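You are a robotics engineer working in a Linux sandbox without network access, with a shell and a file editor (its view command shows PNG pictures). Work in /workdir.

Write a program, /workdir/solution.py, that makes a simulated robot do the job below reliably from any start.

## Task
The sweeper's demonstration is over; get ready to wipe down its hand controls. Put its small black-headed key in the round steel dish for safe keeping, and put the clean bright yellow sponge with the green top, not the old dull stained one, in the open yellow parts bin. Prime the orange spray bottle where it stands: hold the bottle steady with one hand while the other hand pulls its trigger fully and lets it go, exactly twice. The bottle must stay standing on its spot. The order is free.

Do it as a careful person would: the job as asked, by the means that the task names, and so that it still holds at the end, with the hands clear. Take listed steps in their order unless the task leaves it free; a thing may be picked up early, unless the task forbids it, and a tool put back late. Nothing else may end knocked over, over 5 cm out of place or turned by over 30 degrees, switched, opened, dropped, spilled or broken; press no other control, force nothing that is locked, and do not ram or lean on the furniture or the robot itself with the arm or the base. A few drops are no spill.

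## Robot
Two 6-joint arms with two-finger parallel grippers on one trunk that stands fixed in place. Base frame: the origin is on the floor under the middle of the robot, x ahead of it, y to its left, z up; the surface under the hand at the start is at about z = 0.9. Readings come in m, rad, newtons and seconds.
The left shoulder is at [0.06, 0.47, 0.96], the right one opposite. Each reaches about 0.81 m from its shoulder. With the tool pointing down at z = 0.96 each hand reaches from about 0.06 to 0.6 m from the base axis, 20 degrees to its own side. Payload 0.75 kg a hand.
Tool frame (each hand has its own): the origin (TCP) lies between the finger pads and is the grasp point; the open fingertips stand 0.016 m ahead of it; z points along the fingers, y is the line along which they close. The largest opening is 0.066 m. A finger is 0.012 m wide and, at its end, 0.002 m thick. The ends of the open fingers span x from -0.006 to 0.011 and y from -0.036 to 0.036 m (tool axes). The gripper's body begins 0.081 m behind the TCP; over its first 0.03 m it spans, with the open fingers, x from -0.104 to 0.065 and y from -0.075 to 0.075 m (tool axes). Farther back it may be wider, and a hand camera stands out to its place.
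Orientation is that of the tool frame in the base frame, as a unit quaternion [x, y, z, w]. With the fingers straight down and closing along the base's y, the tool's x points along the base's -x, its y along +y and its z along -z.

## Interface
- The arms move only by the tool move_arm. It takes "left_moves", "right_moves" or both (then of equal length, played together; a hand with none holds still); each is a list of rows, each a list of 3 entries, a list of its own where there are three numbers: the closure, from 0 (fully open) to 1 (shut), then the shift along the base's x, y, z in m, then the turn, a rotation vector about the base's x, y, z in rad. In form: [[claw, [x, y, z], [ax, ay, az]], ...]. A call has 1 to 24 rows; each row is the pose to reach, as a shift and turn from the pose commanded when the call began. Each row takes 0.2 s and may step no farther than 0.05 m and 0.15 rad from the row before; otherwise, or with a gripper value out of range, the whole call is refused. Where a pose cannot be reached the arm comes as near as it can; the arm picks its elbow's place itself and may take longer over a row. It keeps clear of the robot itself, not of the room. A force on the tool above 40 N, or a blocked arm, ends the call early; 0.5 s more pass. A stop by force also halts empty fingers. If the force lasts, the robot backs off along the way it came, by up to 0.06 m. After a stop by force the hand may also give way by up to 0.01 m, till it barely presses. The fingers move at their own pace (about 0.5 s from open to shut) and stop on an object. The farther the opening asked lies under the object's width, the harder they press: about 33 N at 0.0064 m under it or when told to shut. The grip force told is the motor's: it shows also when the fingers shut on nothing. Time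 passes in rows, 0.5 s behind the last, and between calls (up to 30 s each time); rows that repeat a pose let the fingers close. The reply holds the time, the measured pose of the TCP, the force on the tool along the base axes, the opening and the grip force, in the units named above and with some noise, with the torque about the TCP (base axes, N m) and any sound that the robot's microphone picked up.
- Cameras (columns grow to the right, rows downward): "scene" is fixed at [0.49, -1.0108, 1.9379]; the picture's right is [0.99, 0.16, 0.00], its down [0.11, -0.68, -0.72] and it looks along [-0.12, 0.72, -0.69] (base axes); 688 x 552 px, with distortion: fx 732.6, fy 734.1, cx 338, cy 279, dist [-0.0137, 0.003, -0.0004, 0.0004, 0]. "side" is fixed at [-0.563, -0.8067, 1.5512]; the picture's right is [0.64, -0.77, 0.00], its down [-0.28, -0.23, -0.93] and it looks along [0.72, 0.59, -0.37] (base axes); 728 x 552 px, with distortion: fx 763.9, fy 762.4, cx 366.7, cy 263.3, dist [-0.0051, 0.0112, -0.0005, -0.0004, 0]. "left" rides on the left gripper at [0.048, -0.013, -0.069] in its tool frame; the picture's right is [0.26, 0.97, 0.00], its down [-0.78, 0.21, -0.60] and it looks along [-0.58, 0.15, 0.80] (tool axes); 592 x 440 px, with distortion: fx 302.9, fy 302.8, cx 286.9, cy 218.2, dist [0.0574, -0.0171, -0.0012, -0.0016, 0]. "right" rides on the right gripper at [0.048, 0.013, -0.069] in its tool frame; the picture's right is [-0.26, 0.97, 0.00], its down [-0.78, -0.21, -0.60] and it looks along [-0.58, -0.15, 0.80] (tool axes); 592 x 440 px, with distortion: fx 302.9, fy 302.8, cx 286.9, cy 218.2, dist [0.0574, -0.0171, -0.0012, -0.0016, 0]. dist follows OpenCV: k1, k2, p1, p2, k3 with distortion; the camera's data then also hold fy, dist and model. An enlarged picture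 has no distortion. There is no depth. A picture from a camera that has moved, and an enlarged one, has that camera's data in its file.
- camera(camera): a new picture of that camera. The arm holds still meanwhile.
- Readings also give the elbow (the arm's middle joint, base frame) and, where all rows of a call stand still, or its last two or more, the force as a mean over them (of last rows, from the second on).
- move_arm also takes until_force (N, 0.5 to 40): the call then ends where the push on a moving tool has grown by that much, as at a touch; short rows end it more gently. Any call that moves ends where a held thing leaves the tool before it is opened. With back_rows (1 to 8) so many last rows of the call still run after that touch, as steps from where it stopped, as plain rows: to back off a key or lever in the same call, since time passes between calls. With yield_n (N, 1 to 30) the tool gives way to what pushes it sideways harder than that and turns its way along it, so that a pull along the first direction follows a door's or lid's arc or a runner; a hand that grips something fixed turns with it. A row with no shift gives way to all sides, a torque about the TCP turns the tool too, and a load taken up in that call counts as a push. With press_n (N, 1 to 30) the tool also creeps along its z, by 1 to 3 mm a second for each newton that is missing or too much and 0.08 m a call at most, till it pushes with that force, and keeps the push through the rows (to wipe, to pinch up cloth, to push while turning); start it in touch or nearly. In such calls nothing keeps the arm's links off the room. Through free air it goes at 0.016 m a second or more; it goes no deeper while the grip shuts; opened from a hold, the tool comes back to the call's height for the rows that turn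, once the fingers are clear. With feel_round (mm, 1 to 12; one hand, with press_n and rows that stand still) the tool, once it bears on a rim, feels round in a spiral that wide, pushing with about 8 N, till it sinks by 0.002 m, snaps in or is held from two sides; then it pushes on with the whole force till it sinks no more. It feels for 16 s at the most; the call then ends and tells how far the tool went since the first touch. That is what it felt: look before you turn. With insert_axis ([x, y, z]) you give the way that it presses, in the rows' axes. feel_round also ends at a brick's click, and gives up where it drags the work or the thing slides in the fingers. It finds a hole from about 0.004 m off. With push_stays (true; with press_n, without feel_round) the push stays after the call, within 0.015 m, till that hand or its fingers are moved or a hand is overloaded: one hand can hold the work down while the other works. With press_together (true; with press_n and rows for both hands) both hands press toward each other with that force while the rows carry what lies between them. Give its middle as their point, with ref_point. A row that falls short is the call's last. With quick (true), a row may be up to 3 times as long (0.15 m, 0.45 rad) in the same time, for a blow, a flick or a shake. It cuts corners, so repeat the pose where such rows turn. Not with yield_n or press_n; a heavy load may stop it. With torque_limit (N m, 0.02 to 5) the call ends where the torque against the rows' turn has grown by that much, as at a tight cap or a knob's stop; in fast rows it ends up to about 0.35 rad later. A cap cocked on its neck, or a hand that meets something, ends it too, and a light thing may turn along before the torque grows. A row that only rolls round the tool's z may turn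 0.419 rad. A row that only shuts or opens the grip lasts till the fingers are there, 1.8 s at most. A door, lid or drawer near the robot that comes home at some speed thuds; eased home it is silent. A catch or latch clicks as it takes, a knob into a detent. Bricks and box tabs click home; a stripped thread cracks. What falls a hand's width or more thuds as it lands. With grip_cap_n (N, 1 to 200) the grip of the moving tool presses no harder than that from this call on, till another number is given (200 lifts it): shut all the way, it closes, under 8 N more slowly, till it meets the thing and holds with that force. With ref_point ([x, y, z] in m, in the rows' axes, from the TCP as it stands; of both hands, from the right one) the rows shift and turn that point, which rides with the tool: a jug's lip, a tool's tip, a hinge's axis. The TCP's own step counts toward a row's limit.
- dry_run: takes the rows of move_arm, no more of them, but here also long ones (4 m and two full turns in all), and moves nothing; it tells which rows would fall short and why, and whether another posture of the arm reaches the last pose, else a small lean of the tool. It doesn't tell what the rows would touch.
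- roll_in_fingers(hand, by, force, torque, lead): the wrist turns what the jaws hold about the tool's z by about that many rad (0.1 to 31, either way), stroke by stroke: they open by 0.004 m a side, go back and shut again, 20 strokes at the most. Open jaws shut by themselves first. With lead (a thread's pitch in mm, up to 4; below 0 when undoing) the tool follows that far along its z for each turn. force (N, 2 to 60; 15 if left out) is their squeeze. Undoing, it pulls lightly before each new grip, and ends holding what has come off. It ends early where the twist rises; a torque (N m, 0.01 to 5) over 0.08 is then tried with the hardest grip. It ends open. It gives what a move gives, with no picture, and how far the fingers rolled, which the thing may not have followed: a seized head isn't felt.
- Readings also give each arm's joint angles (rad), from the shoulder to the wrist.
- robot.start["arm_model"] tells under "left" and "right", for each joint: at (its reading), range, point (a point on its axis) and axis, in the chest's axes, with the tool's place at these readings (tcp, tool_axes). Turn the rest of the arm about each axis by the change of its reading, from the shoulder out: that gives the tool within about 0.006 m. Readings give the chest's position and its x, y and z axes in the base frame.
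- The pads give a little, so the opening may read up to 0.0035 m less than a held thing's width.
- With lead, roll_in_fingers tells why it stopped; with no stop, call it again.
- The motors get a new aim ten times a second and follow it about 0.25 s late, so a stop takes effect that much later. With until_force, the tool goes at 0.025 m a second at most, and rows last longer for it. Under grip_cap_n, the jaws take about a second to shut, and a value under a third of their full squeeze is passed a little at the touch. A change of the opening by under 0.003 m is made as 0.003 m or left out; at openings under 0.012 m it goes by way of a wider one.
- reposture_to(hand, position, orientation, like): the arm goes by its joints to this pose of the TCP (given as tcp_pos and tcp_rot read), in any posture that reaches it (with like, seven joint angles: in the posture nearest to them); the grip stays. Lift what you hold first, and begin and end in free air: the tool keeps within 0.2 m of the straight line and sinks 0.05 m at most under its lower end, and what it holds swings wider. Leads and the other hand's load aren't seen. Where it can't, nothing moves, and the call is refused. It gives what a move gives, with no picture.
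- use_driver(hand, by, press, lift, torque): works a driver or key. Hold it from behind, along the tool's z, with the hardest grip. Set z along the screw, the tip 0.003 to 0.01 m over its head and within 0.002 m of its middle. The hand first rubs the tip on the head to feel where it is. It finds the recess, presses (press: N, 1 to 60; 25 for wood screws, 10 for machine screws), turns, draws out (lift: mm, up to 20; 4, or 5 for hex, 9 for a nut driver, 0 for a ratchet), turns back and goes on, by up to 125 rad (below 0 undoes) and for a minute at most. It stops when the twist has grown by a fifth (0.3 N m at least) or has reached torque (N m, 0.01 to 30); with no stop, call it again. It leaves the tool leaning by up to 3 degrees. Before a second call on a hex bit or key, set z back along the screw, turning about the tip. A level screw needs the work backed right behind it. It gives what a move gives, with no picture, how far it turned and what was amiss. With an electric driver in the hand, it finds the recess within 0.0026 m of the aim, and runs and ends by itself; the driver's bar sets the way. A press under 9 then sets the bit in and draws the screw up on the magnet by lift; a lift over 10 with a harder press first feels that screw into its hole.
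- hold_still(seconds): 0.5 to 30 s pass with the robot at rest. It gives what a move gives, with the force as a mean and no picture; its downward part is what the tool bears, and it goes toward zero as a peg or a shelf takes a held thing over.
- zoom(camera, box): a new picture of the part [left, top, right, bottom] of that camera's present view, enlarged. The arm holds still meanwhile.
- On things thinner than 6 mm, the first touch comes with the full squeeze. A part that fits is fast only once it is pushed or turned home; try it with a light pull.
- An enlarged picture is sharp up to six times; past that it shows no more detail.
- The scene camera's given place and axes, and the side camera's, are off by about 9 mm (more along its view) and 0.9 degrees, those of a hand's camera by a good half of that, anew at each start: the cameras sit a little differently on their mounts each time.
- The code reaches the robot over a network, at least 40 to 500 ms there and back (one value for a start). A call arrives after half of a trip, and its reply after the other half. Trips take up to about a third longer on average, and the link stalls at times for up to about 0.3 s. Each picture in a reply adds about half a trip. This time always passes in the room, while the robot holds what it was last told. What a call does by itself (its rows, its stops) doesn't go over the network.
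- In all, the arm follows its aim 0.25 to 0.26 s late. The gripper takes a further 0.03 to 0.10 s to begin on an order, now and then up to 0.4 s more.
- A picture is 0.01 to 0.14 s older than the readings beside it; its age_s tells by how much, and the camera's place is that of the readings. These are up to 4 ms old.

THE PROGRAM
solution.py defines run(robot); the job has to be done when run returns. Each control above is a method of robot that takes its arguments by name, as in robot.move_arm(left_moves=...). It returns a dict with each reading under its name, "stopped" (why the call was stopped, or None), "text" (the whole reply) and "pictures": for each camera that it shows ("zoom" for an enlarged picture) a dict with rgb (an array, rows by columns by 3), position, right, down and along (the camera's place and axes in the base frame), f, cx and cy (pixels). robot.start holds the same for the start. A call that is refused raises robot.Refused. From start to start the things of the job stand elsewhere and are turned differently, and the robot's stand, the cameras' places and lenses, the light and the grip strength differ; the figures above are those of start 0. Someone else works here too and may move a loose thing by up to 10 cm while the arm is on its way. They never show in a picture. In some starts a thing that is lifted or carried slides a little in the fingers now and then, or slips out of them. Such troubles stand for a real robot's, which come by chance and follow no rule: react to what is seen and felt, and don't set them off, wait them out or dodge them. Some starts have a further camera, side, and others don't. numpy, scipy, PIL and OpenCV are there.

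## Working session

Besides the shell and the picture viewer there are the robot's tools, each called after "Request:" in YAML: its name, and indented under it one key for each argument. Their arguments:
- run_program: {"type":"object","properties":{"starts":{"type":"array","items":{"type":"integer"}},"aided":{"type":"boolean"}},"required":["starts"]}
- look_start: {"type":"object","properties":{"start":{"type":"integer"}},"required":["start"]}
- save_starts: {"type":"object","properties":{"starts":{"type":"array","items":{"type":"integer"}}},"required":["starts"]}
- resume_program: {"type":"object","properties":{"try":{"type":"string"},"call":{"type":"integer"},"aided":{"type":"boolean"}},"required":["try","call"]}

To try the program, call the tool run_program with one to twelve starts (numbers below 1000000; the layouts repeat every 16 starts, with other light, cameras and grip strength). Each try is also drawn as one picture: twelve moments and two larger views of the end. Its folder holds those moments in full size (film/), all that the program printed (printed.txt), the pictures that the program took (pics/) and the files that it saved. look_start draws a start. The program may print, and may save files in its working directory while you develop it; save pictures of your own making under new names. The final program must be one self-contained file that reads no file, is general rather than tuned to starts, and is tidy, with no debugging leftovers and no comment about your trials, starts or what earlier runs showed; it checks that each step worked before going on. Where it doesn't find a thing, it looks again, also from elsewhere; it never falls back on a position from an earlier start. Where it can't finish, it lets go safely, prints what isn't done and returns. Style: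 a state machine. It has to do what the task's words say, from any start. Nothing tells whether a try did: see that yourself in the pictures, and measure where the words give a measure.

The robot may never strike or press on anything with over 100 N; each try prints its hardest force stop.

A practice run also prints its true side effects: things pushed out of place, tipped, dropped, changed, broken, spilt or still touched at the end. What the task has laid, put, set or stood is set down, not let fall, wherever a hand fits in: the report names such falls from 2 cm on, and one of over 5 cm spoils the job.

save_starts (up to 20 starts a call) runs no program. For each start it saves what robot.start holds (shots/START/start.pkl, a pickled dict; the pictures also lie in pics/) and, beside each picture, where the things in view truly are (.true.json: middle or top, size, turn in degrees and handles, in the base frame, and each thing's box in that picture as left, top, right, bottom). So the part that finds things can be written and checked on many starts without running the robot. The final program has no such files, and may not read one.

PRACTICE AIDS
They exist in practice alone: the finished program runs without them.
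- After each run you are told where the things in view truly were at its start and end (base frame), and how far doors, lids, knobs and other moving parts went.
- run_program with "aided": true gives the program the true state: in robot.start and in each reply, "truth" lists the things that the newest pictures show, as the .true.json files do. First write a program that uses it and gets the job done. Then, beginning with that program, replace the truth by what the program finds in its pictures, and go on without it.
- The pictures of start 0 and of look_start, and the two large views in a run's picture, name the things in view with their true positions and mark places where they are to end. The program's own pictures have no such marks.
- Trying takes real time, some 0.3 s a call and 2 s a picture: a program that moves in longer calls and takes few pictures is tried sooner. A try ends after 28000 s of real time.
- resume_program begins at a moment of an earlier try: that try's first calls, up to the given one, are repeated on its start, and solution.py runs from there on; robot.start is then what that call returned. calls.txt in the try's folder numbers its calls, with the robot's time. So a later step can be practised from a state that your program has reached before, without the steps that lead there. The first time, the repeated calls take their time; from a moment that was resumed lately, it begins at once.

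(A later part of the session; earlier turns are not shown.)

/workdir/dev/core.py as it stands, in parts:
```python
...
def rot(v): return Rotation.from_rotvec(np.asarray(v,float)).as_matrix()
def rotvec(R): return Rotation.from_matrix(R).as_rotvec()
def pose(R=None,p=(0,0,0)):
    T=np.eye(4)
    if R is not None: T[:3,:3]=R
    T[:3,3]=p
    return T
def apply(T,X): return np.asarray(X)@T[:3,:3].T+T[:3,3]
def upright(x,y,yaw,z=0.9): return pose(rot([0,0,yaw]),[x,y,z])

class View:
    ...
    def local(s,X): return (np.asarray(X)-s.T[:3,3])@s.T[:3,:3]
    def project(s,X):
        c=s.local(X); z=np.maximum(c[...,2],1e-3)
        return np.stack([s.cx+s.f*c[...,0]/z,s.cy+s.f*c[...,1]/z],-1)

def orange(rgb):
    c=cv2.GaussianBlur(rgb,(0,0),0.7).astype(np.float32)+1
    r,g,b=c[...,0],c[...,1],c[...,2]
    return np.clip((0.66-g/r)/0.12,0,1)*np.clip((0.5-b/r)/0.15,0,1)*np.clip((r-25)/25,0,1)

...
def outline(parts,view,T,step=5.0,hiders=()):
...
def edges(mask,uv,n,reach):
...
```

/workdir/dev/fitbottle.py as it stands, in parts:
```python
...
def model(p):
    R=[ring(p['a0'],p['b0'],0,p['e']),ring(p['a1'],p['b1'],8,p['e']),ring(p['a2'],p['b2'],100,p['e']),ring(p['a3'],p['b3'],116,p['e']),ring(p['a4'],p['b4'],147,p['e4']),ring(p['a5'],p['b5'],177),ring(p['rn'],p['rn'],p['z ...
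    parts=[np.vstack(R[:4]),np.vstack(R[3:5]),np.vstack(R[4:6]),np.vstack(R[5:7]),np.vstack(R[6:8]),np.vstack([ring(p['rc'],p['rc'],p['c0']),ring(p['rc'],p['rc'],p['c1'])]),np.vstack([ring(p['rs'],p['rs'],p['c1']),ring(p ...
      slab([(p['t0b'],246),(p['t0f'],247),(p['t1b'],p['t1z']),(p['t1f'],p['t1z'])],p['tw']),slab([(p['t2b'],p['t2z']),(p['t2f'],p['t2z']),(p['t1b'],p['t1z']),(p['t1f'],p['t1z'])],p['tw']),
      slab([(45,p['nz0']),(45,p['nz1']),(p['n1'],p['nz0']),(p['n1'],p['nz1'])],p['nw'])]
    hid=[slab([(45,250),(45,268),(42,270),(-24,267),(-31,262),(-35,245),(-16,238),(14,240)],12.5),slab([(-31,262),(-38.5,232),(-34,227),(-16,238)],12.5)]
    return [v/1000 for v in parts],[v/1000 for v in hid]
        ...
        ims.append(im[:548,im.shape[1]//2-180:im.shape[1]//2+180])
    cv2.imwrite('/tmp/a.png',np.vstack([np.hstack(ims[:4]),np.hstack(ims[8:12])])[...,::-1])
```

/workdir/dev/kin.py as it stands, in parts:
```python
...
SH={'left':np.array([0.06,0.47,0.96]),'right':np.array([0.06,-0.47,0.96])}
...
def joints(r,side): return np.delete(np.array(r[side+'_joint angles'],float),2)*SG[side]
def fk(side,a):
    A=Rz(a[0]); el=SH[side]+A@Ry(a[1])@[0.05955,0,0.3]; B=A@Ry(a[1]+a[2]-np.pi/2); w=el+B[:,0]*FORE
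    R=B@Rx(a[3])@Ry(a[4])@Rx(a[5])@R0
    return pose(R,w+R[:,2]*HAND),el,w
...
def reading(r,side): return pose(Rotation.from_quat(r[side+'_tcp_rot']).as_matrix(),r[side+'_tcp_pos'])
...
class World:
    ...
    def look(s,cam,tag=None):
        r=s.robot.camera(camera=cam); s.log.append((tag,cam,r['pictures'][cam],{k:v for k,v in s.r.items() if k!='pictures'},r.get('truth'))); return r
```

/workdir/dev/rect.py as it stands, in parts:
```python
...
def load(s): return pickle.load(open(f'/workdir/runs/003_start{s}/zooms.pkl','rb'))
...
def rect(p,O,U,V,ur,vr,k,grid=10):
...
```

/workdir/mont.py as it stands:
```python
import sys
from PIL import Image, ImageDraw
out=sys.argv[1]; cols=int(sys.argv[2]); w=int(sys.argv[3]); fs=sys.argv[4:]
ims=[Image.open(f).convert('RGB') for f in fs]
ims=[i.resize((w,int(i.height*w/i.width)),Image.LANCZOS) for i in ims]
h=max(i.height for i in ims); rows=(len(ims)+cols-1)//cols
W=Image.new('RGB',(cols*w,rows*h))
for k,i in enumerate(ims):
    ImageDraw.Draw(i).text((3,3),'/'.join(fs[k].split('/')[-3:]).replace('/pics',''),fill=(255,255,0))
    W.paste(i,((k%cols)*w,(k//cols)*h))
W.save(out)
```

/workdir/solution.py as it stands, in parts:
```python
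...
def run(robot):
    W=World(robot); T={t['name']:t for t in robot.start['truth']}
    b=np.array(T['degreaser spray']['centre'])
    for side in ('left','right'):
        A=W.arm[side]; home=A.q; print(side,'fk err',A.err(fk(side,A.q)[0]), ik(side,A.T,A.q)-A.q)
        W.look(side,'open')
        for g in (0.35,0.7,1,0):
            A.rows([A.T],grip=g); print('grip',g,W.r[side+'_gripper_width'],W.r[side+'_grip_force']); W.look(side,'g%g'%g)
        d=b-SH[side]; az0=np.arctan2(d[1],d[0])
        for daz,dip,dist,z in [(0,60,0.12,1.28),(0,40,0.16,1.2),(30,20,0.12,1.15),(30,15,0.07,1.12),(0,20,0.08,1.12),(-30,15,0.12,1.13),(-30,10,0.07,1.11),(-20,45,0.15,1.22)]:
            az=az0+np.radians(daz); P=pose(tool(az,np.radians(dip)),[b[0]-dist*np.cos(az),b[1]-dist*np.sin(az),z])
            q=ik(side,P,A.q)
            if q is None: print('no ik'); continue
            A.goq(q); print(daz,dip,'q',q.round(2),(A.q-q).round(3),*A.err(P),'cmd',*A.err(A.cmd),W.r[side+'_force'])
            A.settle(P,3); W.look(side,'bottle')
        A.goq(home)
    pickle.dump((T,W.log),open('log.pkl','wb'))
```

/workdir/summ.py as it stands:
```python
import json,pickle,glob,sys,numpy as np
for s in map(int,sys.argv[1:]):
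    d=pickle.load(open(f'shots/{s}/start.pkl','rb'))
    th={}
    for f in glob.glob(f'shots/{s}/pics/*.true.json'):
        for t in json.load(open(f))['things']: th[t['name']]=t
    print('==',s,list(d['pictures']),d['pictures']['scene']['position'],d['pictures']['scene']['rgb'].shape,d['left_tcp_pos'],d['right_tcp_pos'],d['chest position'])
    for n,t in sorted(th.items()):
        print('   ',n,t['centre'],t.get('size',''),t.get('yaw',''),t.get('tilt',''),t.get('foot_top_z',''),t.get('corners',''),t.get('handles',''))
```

Request:
run_program:
  starts: [8]
  aided: true

```text
start 8: the program ran to its end; ended at 98 s after 90 calls; force stops 0; side effects: none; picture: runs/004_start8/film.png
truly, at the start (base frame, m): sweeper key middle [0.52, 0.149, 0.903], turned -180.0 degrees; steel parts dish middle [0.562, 0.313, 0.921], turned -66.0 degrees; sponge middle [0.49, -0.164, 0.916]; parts bin middle [0.543, -0.396, 0.962], turned -37.0 degrees; degreaser spray middle [0.56, 0.01, 1.035], turned 72.0 degrees; degreaser spray trigger middle [0.549, -0.025, 1.125], turned to -0.0 degrees (shut 0.0, open 20.0); glass cleaner spray trigger middle [0.736, -0.483, 1.125], turned to -0.0 degrees (shut 0.0, open 20.0)
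truly, at the end (base frame, m): sweeper key middle [0.52, 0.149, 0.903], turned -180.0 degrees; steel parts dish middle [0.562, 0.313, 0.921], turned -66.0 degrees; sponge middle [0.49, -0.164, 0.916]; parts bin middle [0.543, -0.396, 0.962], turned -37.0 degrees; degreaser spray middle [0.56, 0.01, 1.035], turned 72.0 degrees; degreaser spray trigger middle [0.549, -0.025, 1.125], turned to -0.0 degrees (shut 0.0, open 20.0); glass cleaner spray trigger middle [0.736, -0.483, 1.125], turned to -0.0 degrees (shut 0.0, open 20.0)
truly, parts that move: degreaser spray trigger turns from 0 (shut) to 20 (open) degrees: -0 at the start, -0 to -0 on the way, -0 at the end; glass cleaner spray trigger turns from 0 (shut) to 20 (open) degrees: -0 at the start, -0 to -0 on the way, -0 at the end
9 -0.3] cmd [-1.4 -2.8 -6.6] [-0.8  0.9 -0.2] [-12.4, -12.1, -10.7]
     settle [ 0.3  1.6 -0.6] [ 0.  -0.1  0.1] [-12.5, -12.8, -11.1]
     settle [0.5 1.9 1.1] [ 0.  -0.4  0.1] [-10.7, -9.3, -10.8]
     settle [0.4 2.  1.2] [0.4 0.  0.1] [-4.1, -3.2, -3.7]
30 20 q [ 0.42  0.33  1.26  1.14  0.91 -1.31] [-0.004 -0.007 -0.001 -0.001  0.007  0.004] [-1.5 -1.4  3.7] [0.2 0.1 0.2] cmd [-1.6  1.3 -1.2] [-0.3  0.2  0.3] [1.6, 1.4, 5.8]
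     settle [ 0.2 -1.1 -0.2] [0.2 0.2 0.1] [-0.6, -0.4, 4.1]
     settle [ 1.9 -1.  -0.6] [ 0.1  0.  -0.3] [1.5, -1.6, 4.3]
     settle [ 1.2 -0.1 -1.3] [-0.1 -0.  -0.2] [6.3, 1.3, 6.4]
30 15 q [ 0.49  0.45  1.22  1.31  0.8  -1.46] [ 0.    -0.006  0.019  0.006 -0.001 -0.011] [-2.5 -0.7 -3.7] [-0.1  0.3  0.2] cmd [-0.8 -1.7 -7. ] [-0.1  0.7  0.1] [-17.8, -11.7, -4.1]
     settle [ 0.3  0.2 -0.5] [-0.3 -0.1  0. ] [-18.7, -11.4, -4.9]
     settle [0.2 0.7 1.1] [ 0.2 -0.2 -0. ] [-6.7, -3.7, 0.9]
     settle [-0.   0.6  0.3] [-0.1 -0.  -0.1] [-11.7, -5.8, -2.1]
0 20 q [ 0.76  0.24  1.49 -0.    0.19  0.  ] [-0.001  0.038 -0.013 -0.017  0.011  0.012] [  5.2   4.  -19.2] [-1.6  1.3 -0.1] cmd [  4.9   3.9 -25.3] [-1.6  1.8 -0.1] [16.4, 14.9, 3.5]
     settle [ 1.2 -0.1  1.7] [ 0.1 -0.3 -0.2] [16.3, 14.0, 3.5]
     settle [-0.8  0.2  0.1] [ 0.2 -0.2  0.3] [16.2, 14.5, 4.4]
     settle [-1.4 -0.2 -1.6] [-0.1  0.3  0.2] [2.2, 5.5, -5.3]
-30 15 q [ 1.12  0.33  1.39 -1.35  0.87  1.54] [ 0.009 -0.025 -0.004 -0.011  0.021 -0.028] [-4.4 -4.7 17.4] [-0.5 -1.7 -0.2] cmd [-0.4 -0.9 -7.7] [-1.   0.4 -0. ] [-7.5, -17.6, -4.3]
     settle [-1.9  1.2  5.4] [ 0.6 -0.7  0.2] [-3.3, -5.5, 1.8]
     settle [-0.1  0.2  1.7] [ 0.4 -0.1 -0. ] [-0.5, 3.0, 5.9]
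     settle [ 0.3  0.4 -1.2] [-0.1  0.3  0. ] [-1.8, -1.2, 4.1]
-30 10 q [ 1.05  0.46  1.3  -1.52  0.79  1.67] [-0.001  0.001  0.012  0.01   0.002 -0.009] [-0.6 -1.4 -6.4] [-0.9  0.5 -0.1] cmd [-2.7 -0.6 -8.2] [-1.   0.4  0.1] [-11.1, -17.0, -2.4]
     settle [ 0.6  0.6 -0.2] [-0.1 -0.1 -0.1] [-10.7, -17.4, -1.8]
     settle [1.  0.4 0. ] [ 0.1 -0.1 -0.1] [-8.9, -14.1, -1.6]
     settle [0.5 1.4 0. ] [ 0.2 -0.   0.3] [-0.6, 4.0, 2.7]
-20 45 q [ 1.    0.39  0.67 -0.41  1.4   0.51] [ 0.004  0.051 -0.031 -0.004  0.015 -0.001] [  4.7   9.4 -18.3] [-1.7  1.  -0.2] cmd [  4.   11.4 -26.7] [-2.3  1.1  0.3] [-2.1, -1.9, -11.3]
     settle [0.7 0.4 1.8] [-0.2  0.1  0.2] [0.0, 0.5, -8.4]
     settle [ 0.2 -1.5  4.8] [ 0.7 -0.3 -0.3] [16.2, 25.9, 21.1]
     settle [ 0.9 -1.4 -0.6] [ 0.1 -0.1 -0.4] [17.7, 24.0, 19.4]
```

```bash
cd /workdir; head -42 runs/004_start8/printed.txt | cut -c1-190; cat > dev/errs.py <<'E'
import sys,pickle
from kin import *
from fitbottle import model
from scipy.optimize import least_squares
P={'a0': 50.1, 'b0': 27.1, 'a1': 53.7, 'b1': 28.0, 'a2': 53.6, 'b2': 28.6, 'a3': 47.3, 'b3': 25.8, 'a4': 30.8, 'b4': 21.3, 'a5': 15.3, 'b5': 16.2, 'e': 2.6, 'e4': 2.5, 'rn': 13.6, 'zn': 186.1, 'rc': 16.5, 'c0': 208.6, 'c1': 226.2, 'rs': 10.7, 't0b': 31.2, 't0f': 40.6, 't1b': 39.6, 't1f': 47.2, 't1z': 220.6, 't2b': 38.8, 't2f': 43.9, 't2z': 201.6, 'tw': 6.2, 'n1': 58.0, 'nz0': 252.8, 'nz1': 267.8, 'nw': 7.4}
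parts,hid=model(P)
T,log=pickle.load(open(sys.argv[1]+'/log.pkl','rb'))
b=T['degreaser spray']; yaw=np.radians(b['yaw']+180); O=np.array([*b['centre'][:2],0.9])-0.003*np.array([np.cos(yaw),np.sin(yaw),0]); B=upright(*O[:2],yaw)
ims=[]
for tag,cam,pic,r,tr in log:
    if tag=='open':
        g=cv2.GaussianBlur(View(pic).rgb,(0,0),1).max(2); 
    if tag!='bottle': continue
    v=View(pic); m=orange(v.rgb); H=reading(r,cam); x=np.zeros(6)
    dark=cv2.dilate((v.rgb.max(2)<45).astype(np.uint8),np.ones((5,5)))
    # x: true tool = read tool shifted / turned about the TCP
    def TT(x): return np.linalg.inv(pose(rot(x[3:]),H[:3,3]+x[:3])@pose(None,-H[:3,3]))@B
    for reach in [50,40,30,20,12,8,6,4,4]:
        Pm,n,*_=outline(parts,v,TT(x),5,hid); uv=v.project(apply(TT(x),Pm)); d,gg=edges(m,uv,n,reach); t=uv+d[:,None]*n
        o=np.clip((t+3*n).round().astype(int),0,[v.w-1,v.h-1]); ok=(gg>0.5)&((dark[o[:,1],o[:,0]]==0)|(reach<10))
        f=lambda x: np.concatenate([((v.project(apply(TT(x),Pm[ok]))-t[ok])*n[ok]).sum(1),x/np.array([.01]*3+[.06]*3)*max(1,reach/3)])
        s=least_squares(f,x,loss='cauchy',f_scale=max(0.7,reach/6)); x=s.x
    print(cam,joints(r,cam).round(2),'dp',(x[:3]*1000).round(1),'dr',np.degrees(x[3:]).round(1),'tool dp',(H[:3,:3].T@x[:3]*1000).round(1),'dr',np.degrees(H[:3,:3].T@x[3:]).round(1),ok.sum(),np.median(abs(s.fun)).round(2))
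    im=v.rgb.copy()
    for V in parts+hid: cv2.polylines(im,[np.round(cv2.convexHull(v.project(apply(TT(x),V)).astype(np.float32))*8).astype(np.int32)],True,(0,255,255),1,cv2.LINE_AA,3)
    ims.append(cv2.resize(im,(370,275),interpolation=cv2.INTER_AREA))
while len(ims)%4: ims.append(ims[0]*0)
cv2.imwrite('/tmp/a.png',np.vstack([np.hstack(ims[i:i+4]) for i in range(0,len(ims),4)])[...,::-1])
E
cd dev; python3 errs.py ../runs/004_start8
```

```text
left fk err (array([ 0.3, -0.1, -0.1]), array([ 0. , -0.1,  0.1])) [-4.77017385e-04 -1.20279723e-04  4.03701855e-04  9.09268355e-05
 -1.68453355e-03 -1.80833978e-03]
grip 0.35 0.0431 0.0
grip 0.7 0.0201 0.1
grip 1 0.0 25.8
grip 0 0.066 0.1
no ik
0 40 q [-0.74  0.05  1.28  0.    0.94  0.  ] [-0.    -0.007  0.028 -0.    -0.005 -0.   ] [-1.7  2.2 -7.5] [0.5 0.6 0.1] cmd [-1.7  2.3 -7.4] [0.4 0.7 0.1] [-11.9, 11.5, -9.3]
     settle [ 1.3 -1.6  1.4] [ 0.1 -0.5  0.1] [-12.8, 12.7, -13.4]
     settle [ 0.2 -2.7  1.5] [-0.3 -0.2 -0. ] [0.1, -2.3, 4.7]
     settle [ 1.2 -1.3 -0.1] [-0.4  0.3 -0. ] [5.1, -6.0, 7.5]
30 20 q [-1.1   0.28  1.33  1.16  0.91 -1.35] [ 0.    -0.014  0.009  0.001  0.007  0.012] [-1.2  4.7  4.4] [ 0.4 -0.3  0.2] cmd [-0.   1.3 -0.2] [ 0.2 -0.1  0.2] [0.2, -3.3, 7.0]
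     settle [-0.4  0.8 -4.1] [ 0.7  0.1 -0. ] [-5.6, 9.2, -1.1]
     settle [ 0.2 -1.7 -1.9] [-0.1  0.2  0. ] [-7.9, 16.9, -7.0]
     settle [ 0.2 -1.8 -2. ] [-0.1  0.2  0. ] [-4.2, 6.4, -2.7]
30 15 q [-1.03  0.41  1.3   1.34  0.8  -1.5 ] [-0.001 -0.012  0.012 -0.004 -0.004  0.002] [-2.4  1.3  1. ] [-0.   0.1 -0.2] cmd [-2.4 -0.1 -7.2] [0.6 0.4 0.1] [-11.2, 16.6, -3.0]
     settle [ 0.3  0.2 -0.1] [ 0.2 -0.2 -0.3] [-11.3, 14.8, -3.7]
     settle [ 1.  -0.1  0.8] [-0.1 -0.3  0. ] [-9.5, 19.0, -4.6]
     settle [ 0.6 -0.2 -0.4] [-0.   0.1  0. ] [-10.0, 16.7, -3.7]
0 20 q [-0.74  0.2   1.56  0.    0.17 -0.  ] [-0.001  0.034 -0.015 -0.     0.016 -0.012] [  4.1  -4.5 -17.2] [1.  2.  0.2] cmd [  3.6  -4.7 -24.1] [1.6 1.7 0. ] [13.3, -14.0, 2.6]
     settle [ 0.7 -1.2  0. ] [-0.3  0.   0.1] [13.8, -14.0, 3.1]
     settle [-0.2  0.   1.3] [-0.3 -0.1 -0. ] [15.0, -13.5, 2.4]
     settle [-0.5  0.6 -0.2] [ 0.  -0.2 -0.3] [10.9, -11.1, -0.2]
-30 15 q [-0.38  0.28  1.45 -1.37  0.87  1.57] [ 0.006 -0.034  0.009 -0.007  0.005 -0.024] [-5.3  4.9 16.1] [-1.3  0.1  0.5] cmd [-1.8 -0.3 -6.9] [0.4 0.8 0.3] [-16.6, 5.6, -4.1]
     settle [0.3 2.  1.1] [-0.5  0.1 -0.1] [-14.4, 6.4, -2.8]
     settle [-0.3  0.2 -0.2] [-0.1 -0.1 -0.2] [-16.3, 7.0, -4.2]
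     settle [ 0.8 -0.   0.7] [-0.  -0.1 -0.2] [-16.3, 7.3, -4.1]
-30 10 q [-0.45  0.41  1.38 -1.54  0.8   1.71] [-0.001 -0.004  0.003  0.01  -0.001 -0.006] [-1.1  0.2 -1.4] [ 0.4  0.2 -0.1] cmd [-2.2  2.1 -6.7] [ 0.1  0.9 -0.3] [-16.4, 9.4, -1.6]
     settle [ 0.7 -0.2  0.3] [ 0.3 -0.  -0. ] [-17.0, 9.1, -3.1]
     settle [ 1.9 -0.9  3.3] [-0.5 -0.7  0.3] [0.1, 2.1, 3.4]
     settle [ 0.1 -0.8 -2. ] [0.  0.  0.1] [1.6, -0.8, 3.2]
-20 45 q [-0.5   0.32  0.79 -0.41  1.36  0.53] [ 0.004  0.052 -0.021 -0.008  0.016 -0.001] [  9.3  -4.6 -20.8] [ 0.9  2.4 -0.2] cmd [  9.8  -4.4 -25.9] [ 0.9  2.5 -0. ] [0.7, -0.4, -9.4]
     settle [-0.6  0.1  3.6] [-0.1  0.1 -0.1] [13.3, -5.5, 7.1]
     settle [-0.3  0.   2.5] [-0.1 -0.3  0.2] [24.9, -11.5, 18.9]
     settle [-0.4 -0.2  1.9] [-0.1 -0.7 -0.1] [17.5, -8.5, 11.6]
right fk err (array([0.4, 0.1, 0.3]), array([-0. , -0.1,  0. ])) [ 3.00564765e-04 -2.82027241e-05 -1.00046151e-03 -8.04262474e-05
 -1.37287589e-03 -3.67344802e-04]
grip 0.35 0.0431 0.0
grip 0.7 0.0201 0.1
grip 1 0.0 25.5
grip 0 0.0657 0.0
no ik
left [-0.74  0.06  1.27 -0.01  0.94  0.  ] dp [ 1.  -4.5  2.5] dr [ 3.8 -2.2  0. ] tool dp [-4.3 -2.7  1.3] dr [-2.8  0.9  3.3] 107 0.42
left [-1.1   0.29  1.32  1.15  0.91 -1.35] dp [-20.1  -3.3  -1. ] dr [-5.8 -5.  -1. ] tool dp [  7.4  -7.6 -17.4] dr [ 2.6 -6.1 -4. ] 35 0.6
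left [-1.03  0.41  1.3   1.33  0.8  -1.5 ] dp [-5.9 -9.7 13.3] dr [ 3.2 -3.2 -3.8] tool dp [-11.9 -10.8  -7. ] dr [ 2.7 -2.4  4.7] 115 0.58
left [-0.74  0.19  1.56 -0.03  0.16  0.04] dp [  3.1 -12.7  -2.1] dr [ 2.5 -4.3 -6.5] tool dp [-1.7 -7.2 11. ] dr [ 4.5 -1.5  6.7] 146 0.58
left [-0.38  0.29  1.44 -1.36  0.88  1.57] dp [ -9.4 -15.6  -8.8] dr [ 3.9 -1.9 -2.3] tool dp [  5.3 -13.6  13.9] dr [1.5 3.1 3.5] 104 0.44
left [-0.46  0.42  1.38 -1.55  0.79  1.72] dp [0.9 3.  6.1] dr [-0.4 16.4  0.3] tool dp [-5.5  1.8 -3.6] dr [  2.4   4.5 -15.6] 14 0.8
left [-0.5   0.31  0.8  -0.41  1.35  0.54] dp [-3.3  0.4 -4.6] dr [ 2.8 -2.1  1.3] tool dp [ 4.6 -2.8  1.9] dr [-3.1  1.6  1.3] 95 0.44
right [ 0.77  0.11  1.21  0.    0.95 -0.  ] dp [-7.2 -5.2 -1.1] dr [ 0.3 -2.6  0.6] tool dp [ 6.4  1.3 -6. ] dr [ 0.5 -2.1 -1.7] 100 0.34
right [ 0.42  0.33  1.26  1.14  0.91 -1.32] dp [-2.4 -4.8 -1.1] dr [-0.4 -1.   0.5] tool dp [ 2.9  0.9 -4.6] dr [-0.1  0.1 -1.2] 74 0.25
right [ 0.49  0.46  1.22  1.3   0.8  -1.46] dp [-1.3 -3.3 -4.5] dr [ 0.8 -1.9  1.3] tool dp [ 5.2  0.3 -2.2] dr [-0.8 -1.3 -1.9] 84 0.59
right [ 0.76  0.24  1.5   0.02  0.19 -0.02] dp [-5.7 -1.2  1.3] dr [-1.5 -0.3 -0.2] tool dp [ 0.5  3.1 -5.1] dr [ 0.6  0.8 -1.2] 113 0.32
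right [ 1.12  0.33  1.38 -1.34  0.87  1.53] dp [-4.2  1.6  0.7] dr [-0.8 -1.3  0.2] tool dp [ 0.3  2.6 -3.7] dr [ 0.1 -1.1 -1.1] 104 0.51
right [ 1.04  0.46  1.3  -1.52  0.78  1.67] dp [-3.4  2.5 -0.1] dr [-0.5 -1.4 -0.2] tool dp [ 0.6  3.2 -2.6] dr [ 0.3 -1.2 -0.7] 128 0.36
right [ 1.    0.39  0.68 -0.41  1.4   0.52] dp [-10.5   1.3   2.5] dr [-0.5 -2.1 -1. ] tool dp [ 4.7  5.4 -8.2] dr [ 1.6 -1.7 -0.2] 106 0.28
```

View /tmp/a.png

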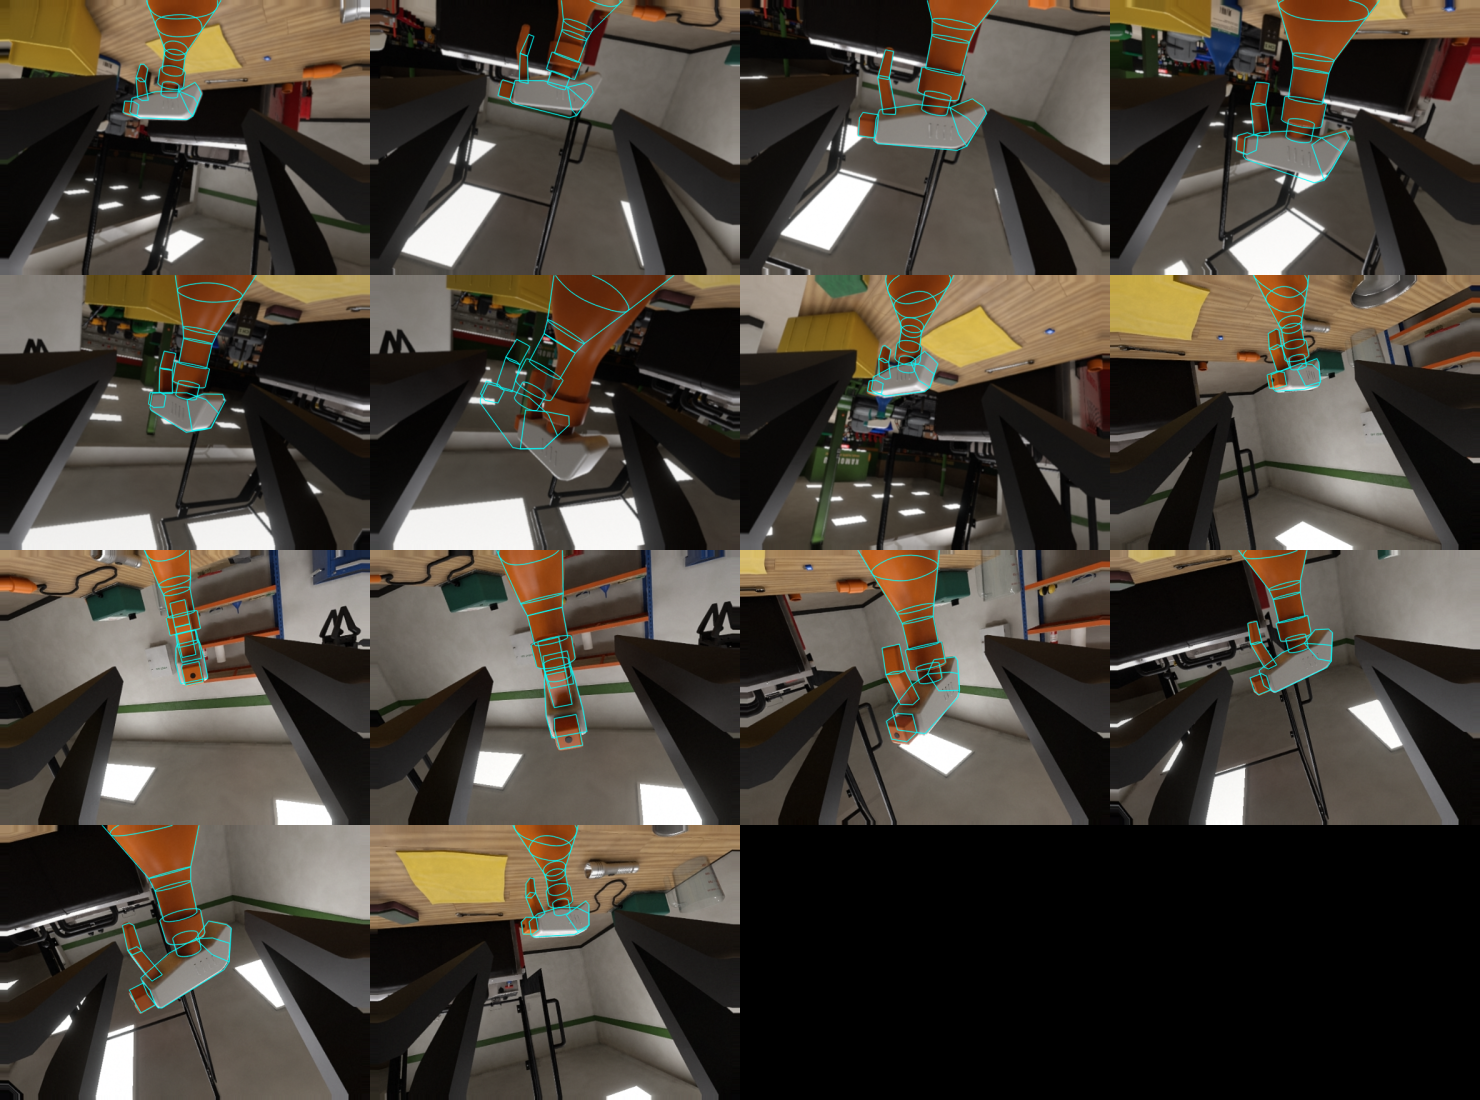

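```bash
cd /workdir; cat > dev/fitfinger.py <<'E'
import sys,pickle
from kin import *
from scipy.optimize import least_squares
D=[]
def darkmap(rgb):
    g=np.log(cv2.GaussianBlur(rgb,(0,0),0.7).astype(np.float32).max(2)+10); return np.clip((np.log(95)-g)/(np.log(95)-np.log(40)),0,1).astype(np.float32)
def darkmap(rgb):
    g=cv2.GaussianBlur(rgb,(0,0),0.7).astype(np.float32).max(2); return np.clip((90-g)/55,0,1)
for s in range(16):
    d=pickle.load(open(f'../shots/{s}/start.pkl','rb'))
    for c in('left','right'):
        v=View(d['pictures'][c]); v.T=np.linalg.inv(reading(d,c))@v.T; D.append((v,darkmap(v.rgb),0.066,(s,c)))
T,log=pickle.load(open('../runs/004_start8/log.pkl','rb'))
for tag,c,pic,r,tr in log:
    if tag in('g0.35','g0.7'):
        v=View(pic); v.T=np.linalg.inv(reading(r,c))@v.T; D.append((v,darkmap(v.rgb),r[c+'_gripper_width'],(8,c)))
print(np.mean([d[0].T for d in D if d[3][1]=='left'],0).round(4),np.mean([d[0].T for d in D if d[3][1]=='right'],0).round(4),sep='\n')
p0=dict(zt=16,x0=-6,x1=6,yi=0,yo=2,X0=-12,X1=16,Yi=1,Yo=20)
sig=np.array([1,1,1,0.5,0.5,5,5,1.0,5])
def model(p,w):
    V=np.array([[x,y,p['zt']] for x in(p['x0'],p['x1']) for y in(p['yi'],p['yo'])]+[[x,y,-20] for x in(p['X0'],p['X1']) for y in(p['Yi'],p['Yo'])])/1000+[0,w/2,0]
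    return [V,V*[1,-1,1]]
cams=sorted({d[3] for d in D}); names=list(p0); x=np.concatenate([[p0[k] for k in names],np.zeros(6*len(cams))]).astype(float); x0=x.copy()
def TT(x,d):
    e=x[len(names)+6*cams.index(d[3]):][:6]; c=d[0].T[:3,3]; return np.linalg.inv(pose(rot(e[3:]/1000),c+e[:3]/1000)@pose(None,-c))
for it,reach in enumerate([45,45,40,30,20,12,8,6,5,4,4]):
    obs=[]
    for d in D:
        parts=model(dict(zip(names,x)),d[2])
        P,n,k,a,b,t=outline(parts,d[0],TT(x,d),5); uv=d[0].project(apply(TT(x,d),P)); dd,g=edges(d[1],uv,n,reach); ok=(g>0.5)&(P[:,2]>-0.0195)
        obs.append((uv[ok]+dd[ok,None]*n[ok],n[ok],(8*k+a)[ok],(8*k+b)[ok],t[ok]))
    def res(x):
        r=[]
        for d,(uv,n,a,b,t) in zip(D,obs):
            V=np.vstack(model(dict(zip(names,x)),d[2])); e=((d[0].project(apply(TT(x,d),V[a]*(1-t)+V[b]*t))-uv)*n).sum(1); c=max(0.7,reach/6); r.append(0.5*e/np.sqrt(np.sqrt(1+(e/c)**2)*c))
        return np.concatenate(r+[(x-x0)[:len(names)]/sig,(x-x0)[len(names):]/np.tile([3,3,3,6,6,6],len(cams))])
    o=least_squares(res,x,max_nfev=3); x=o.x
print({k:round(v,1) for k,v in zip(names,x.tolist())}); E=x[len(names):].reshape(-1,6); print(E[::3].round(1)); print('mean',E.mean(0).round(1),'sd',E.std(0).round(1),np.median(abs(o.fun))*2, 'start8',E[16:18].round(1))
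ims=[]
for d in D[:4]+D[-4:]:
    im=(255*(d[0].rgb/255)**0.5).astype(np.uint8)
    for V in model(dict(zip(names,x)),d[2]): cv2.polylines(im,[np.round(cv2.convexHull(d[0].project(apply(TT(x,d),V)).astype(np.float32))*8).astype(np.int32)],True,(0,255,255),1,cv2.LINE_AA,3)
    ims.append(cv2.resize(im,(480,356),interpolation=cv2.INTER_AREA))
cv2.imwrite('/tmp/a.png',np.vstack([np.hstack(ims[:3]),np.hstack(ims[4:7])])[...,::-1])
E
cd dev; time python3 fitfinger.py
```

```text
[[ 2.561e-01 -7.758e-01 -5.767e-01  4.740e-02]
 [ 9.667e-01  2.059e-01  1.523e-01 -1.240e-02]
 [ 6.000e-04 -5.965e-01  8.026e-01 -6.800e-02]
 [ 0.000e+00  0.000e+00  0.000e+00  1.000e+00]]
[[-2.555e-01 -7.760e-01 -5.767e-01  4.780e-02]
 [ 9.668e-01 -2.049e-01 -1.526e-01  1.260e-02]
 [ 2.000e-04 -5.966e-01  8.025e-01 -6.900e-02]
 [ 0.000e+00  0.000e+00  0.000e+00  1.000e+00]]
{'zt': 17.6, 'x0': -3.1, 'x1': 6.6, 'yi': 0.3, 'yo': 2.0, 'X0': -15.9, 'X1': 14.5, 'Yi': 3.7, 'Yo': 17.9}
[[-2.5 -0.8 -4.  -3.   0.1  2.8]
 [-5.9  3.4  9.4 -1.9  0.   3.2]
 [11.9 -5.3 -6.9 -0.1  4.4  1.4]
 [-1.4  0.  -5.1 -2.  -1.3  6.8]
 [-0.9  4.9  0.9 -4.8 -1.7  6.7]
 [ 0.9  1.7 -5.1 -5.7  1.7  5.3]
 [-3.  -0.6 -3.1  0.9 -0.9  2.2]
 [-4.8 -1.1  1.8  4.9 -8.3 -5.3]
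 [-8.4  5.5  5.1  0.1  0.6 -6.2]
 [ 0.2 -2.3 -9.3 -2.2 -0.9  6. ]
 [-3.2  1.4 -5.7 -0.9 -0.2 -5.1]]
mean [-0.9  0.2 -0.5 -0.7 -0.4  1.2] sd [4.8 3.1 6.6 2.6 3.2 4.4] 0.13439404621046463 start8 [[-5.4 -1.1 -0.1  0.8  1.4 -1.2]
 [-0.1 -0.5  0.7 -1.5 -3.9 -3.2]]
real	0m16.704s
user	0m22.663s
sys	0m0.283s
```

View /tmp/a.png

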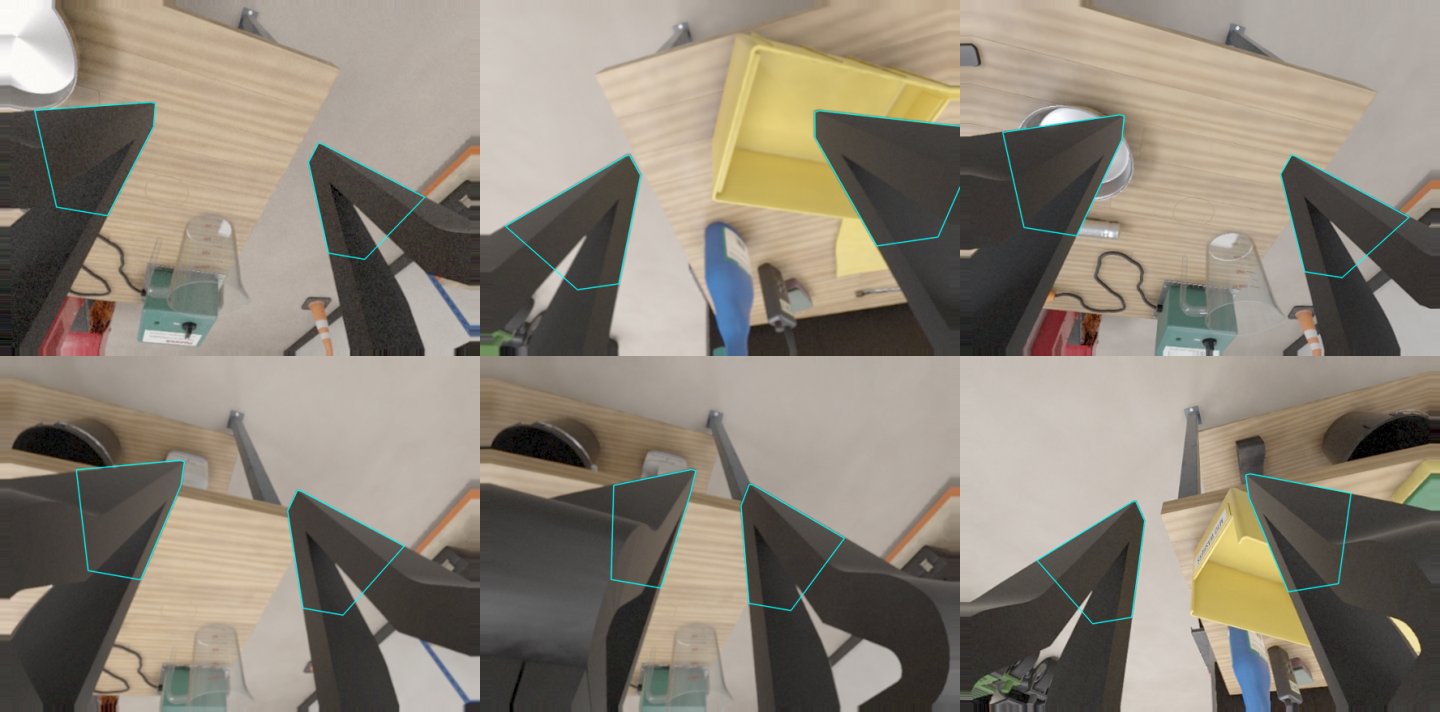

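```bash
cd /workdir
cd dev; cat > shapes.py <<'E'
from rect import *
ims=[]
for s in (2,8):
    T,out=load(s); P={(a,c):p for a,c,p in out}
    k=T['sweeper key']; ims.append(rect(P['key','scene'],np.array([*k['centre'][:2],0.906]),np.array([0,-1.,0]),np.array([1.,0,0]),(-50,50),(-45,45),4))
    sp=T['sponge']; c=np.array(sp['corners'])[:,:2]; e=[c[1]-c[0],c[2]-c[1]]; u=max(e,key=np.linalg.norm); u=np.append(u/np.linalg.norm(u),0)
    ims.append(rect(P['sponge','scene'],np.array([*sp['centre'][:2],0.932]),u,np.cross([0,0,1],u),(-75,75),(-60,60),3))
    ims.append(rect(P['dish','scene'],np.array([*T['steel parts dish']['centre'][:2],0.942]),np.array([0,-1.,0]),np.array([1.,0,0]),(-100,100),(-100,100),1.8,20))
top=[np.hstack(ims[:3]),np.hstack(ims[3:])]
T,out=load(8); P={(a,c):p for a,c,p in out}; b=T['parts bin']; y=np.radians(b['yaw']-90); u=np.array([np.cos(y),np.sin(y),0]); w=np.cross([0,0,1],u)
a=rect(P['bin','scene'],np.array([*b['centre'][:2],1.025]),u,w,(-150,150),(-90,90),2,20)
T,out=load(9); P={(a,c):p for a,c,p in out}; b=T['parts bin']; y=np.radians(b['yaw']-90); u=np.array([np.cos(y),np.sin(y),0]); w=np.cross([0,0,1],u)
c=rect(P['bin','side'],np.array([*b['centre'][:2],0.9])+0.073*w,u,np.array([0,0,1.]),(-150,155),(-25,155),2,20)
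cv2.imwrite('/tmp/a.png',np.vstack(top+[np.hstack([a,c])])[...,::-1])
E
python3 shapes.py
```

```text
(no output)
```

View /tmp/a.png

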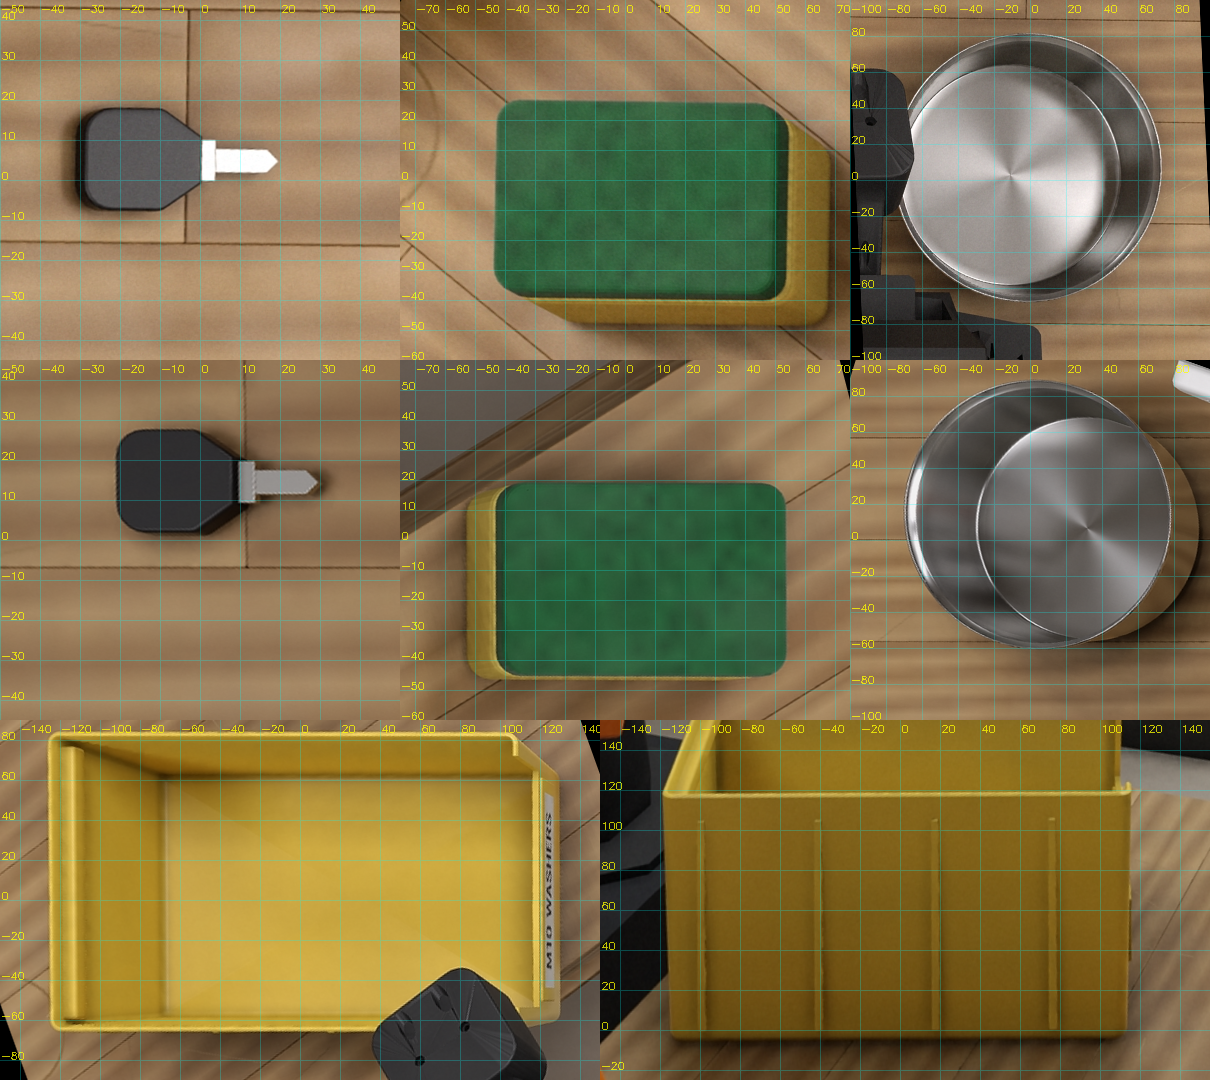

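```bash
cd /workdir
cat > solution.py <<'E'
import sys; sys.path.insert(0,'/workdir/dev')
from kin import *
import pickle
def run(robot):
    rng=np.random.default_rng(1); r=robot.start
    cmdq={s:joints(r,s) for s in SH}; log=[]
    def go(qs,minrows=1):
        nonlocal r
        n=max(minrows,max(int(abs(qs[s]-cmdq[s]).max()/0.045)+1 for s in SH))
        path={s:[cmdq[s]+(qs[s]-cmdq[s])*k/n for k in range(1,n+1)] for s in SH}
        for i in range(0,n,24):
            kw={}
            for s in SH:
                B=fk(s,cmdq[s])[0]; kw[s+'_moves']=[[0,(fk(s,q)[0][:3,3]-B[:3,3]).tolist(),rotvec(fk(s,q)[0][:3,:3]@B[:3,:3].T).tolist()] for q in path[s][i:i+24]]
                cmdq[s]=path[s][i:i+24][-1]
            r=robot.move_arm(**kw)
            if r['stopped']: print(r['stopped'])
        for s in SH: log.append((s,cmdq[s].copy(),joints(r,s),r[s+'_force'],r[s+'_torque'],reading(r,s)))
    def z(cam,X,half):
        v=View(robot.start['pictures'][cam]); c=v.project(X); h=half*v.f/v.local(X)[2]
        box=[max(0,int(c[0]-h)),max(0,int(c[1]-h)),min(v.w,int(c[0]+h)),min(v.h,int(c[1]+h))]
        return robot.zoom(camera=cam,box=box)['pictures']['zoom'],r
    pics=[]
    mir=np.array([-1,1,1,-1,1,-1.])
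    for k,q in enumerate([[0,-0.2,1.45,0,1.7,1.57],[0.1,0.1,1.2,0.5,1.2,0.5],[0.15,0.5,0.5,-1.0,0.8,1.0],[0.1,0.25,1.0,1.2,0.8,-1.2],[0.1,-0.1,1.6,0.2,1.0,0]]):
        q=np.array(q,float); go({'right':q,'left':q*mir})
        if k==0: pics.append(z('side',fk('right',q)[0][:3,3]+[0,0,0.08],0.15))
        for i in range(22):
            mag=rng.choice([0.004,0.012,0.03,0.06])
            go({s:np.clip(cmdq[s]+rng.normal(0,mag,6),(q if s=='right' else q*mir)-0.09,(q if s=='right' else q*mir)+0.09) for s in SH})
            if i%8==7:
                r=robot.hold_still(seconds=2)
                for s in SH: log.append((s,cmdq[s].copy(),joints(r,s),r[s+'_force'],r[s+'_torque'],reading(r,s)))
    pickle.dump((log,pics),open('log.pkl','wb'))
E
```

```text
(no output)
```

Request:
run_program:
  starts: [8]
  aided: true

```text
start 8: the program ran to its end; ended at 171 s after 132 calls; force stops 0; side effects: none; picture: runs/005_start8/film.png
truly, at the start (base frame, m): sweeper key middle [0.52, 0.149, 0.903], turned -180.0 degrees; steel parts dish middle [0.562, 0.313, 0.921], turned -66.0 degrees; sponge middle [0.49, -0.164, 0.916]; parts bin middle [0.543, -0.396, 0.962], turned -37.0 degrees; degreaser spray middle [0.56, 0.01, 1.035], turned 72.0 degrees; degreaser spray trigger middle [0.549, -0.025, 1.125], turned to -0.0 degrees (shut 0.0, open 20.0); glass cleaner spray trigger middle [0.736, -0.483, 1.125], turned to -0.0 degrees (shut 0.0, open 20.0)
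truly, at the end (base frame, m): sweeper key middle [0.52, 0.149, 0.903], turned -180.0 degrees; steel parts dish middle [0.562, 0.313, 0.921], turned -66.0 degrees; sponge middle [0.49, -0.164, 0.916]; parts bin middle [0.543, -0.396, 0.962], turned -37.0 degrees; degreaser spray middle [0.56, 0.01, 1.035], turned 72.0 degrees; degreaser spray trigger middle [0.549, -0.025, 1.125], turned to -0.0 degrees (shut 0.0, open 20.0); glass cleaner spray trigger middle [0.736, -0.483, 1.125], turned to -0.0 degrees (shut 0.0, open 20.0); glass cleaner spray middle [0.77, -0.47, 1.035], turned 20.0 degrees; measuring jug middle [0.79, 0.57, 0.972], turned -80.0 degrees; torch middle [0.78, 0.28, 0.922], turned -90.0 degrees; two-way radio middle [0.9, -0.4, 0.992], turned -150.0 degrees
truly, parts that move: degreaser spray trigger turns from 0 (shut) to 20 (open) degrees: -0 at the start, -0 to -0 on the way, -0 at the end; glass cleaner spray trigger turns from 0 (shut) to 20 (open) degrees: -0 at the start, -0 to -0 on the way, -0 at the end; charger switch turns from 0 (shut) to 90 (open) degrees: 0 at the start, 0 to 0 on the way, 0 at the end
```

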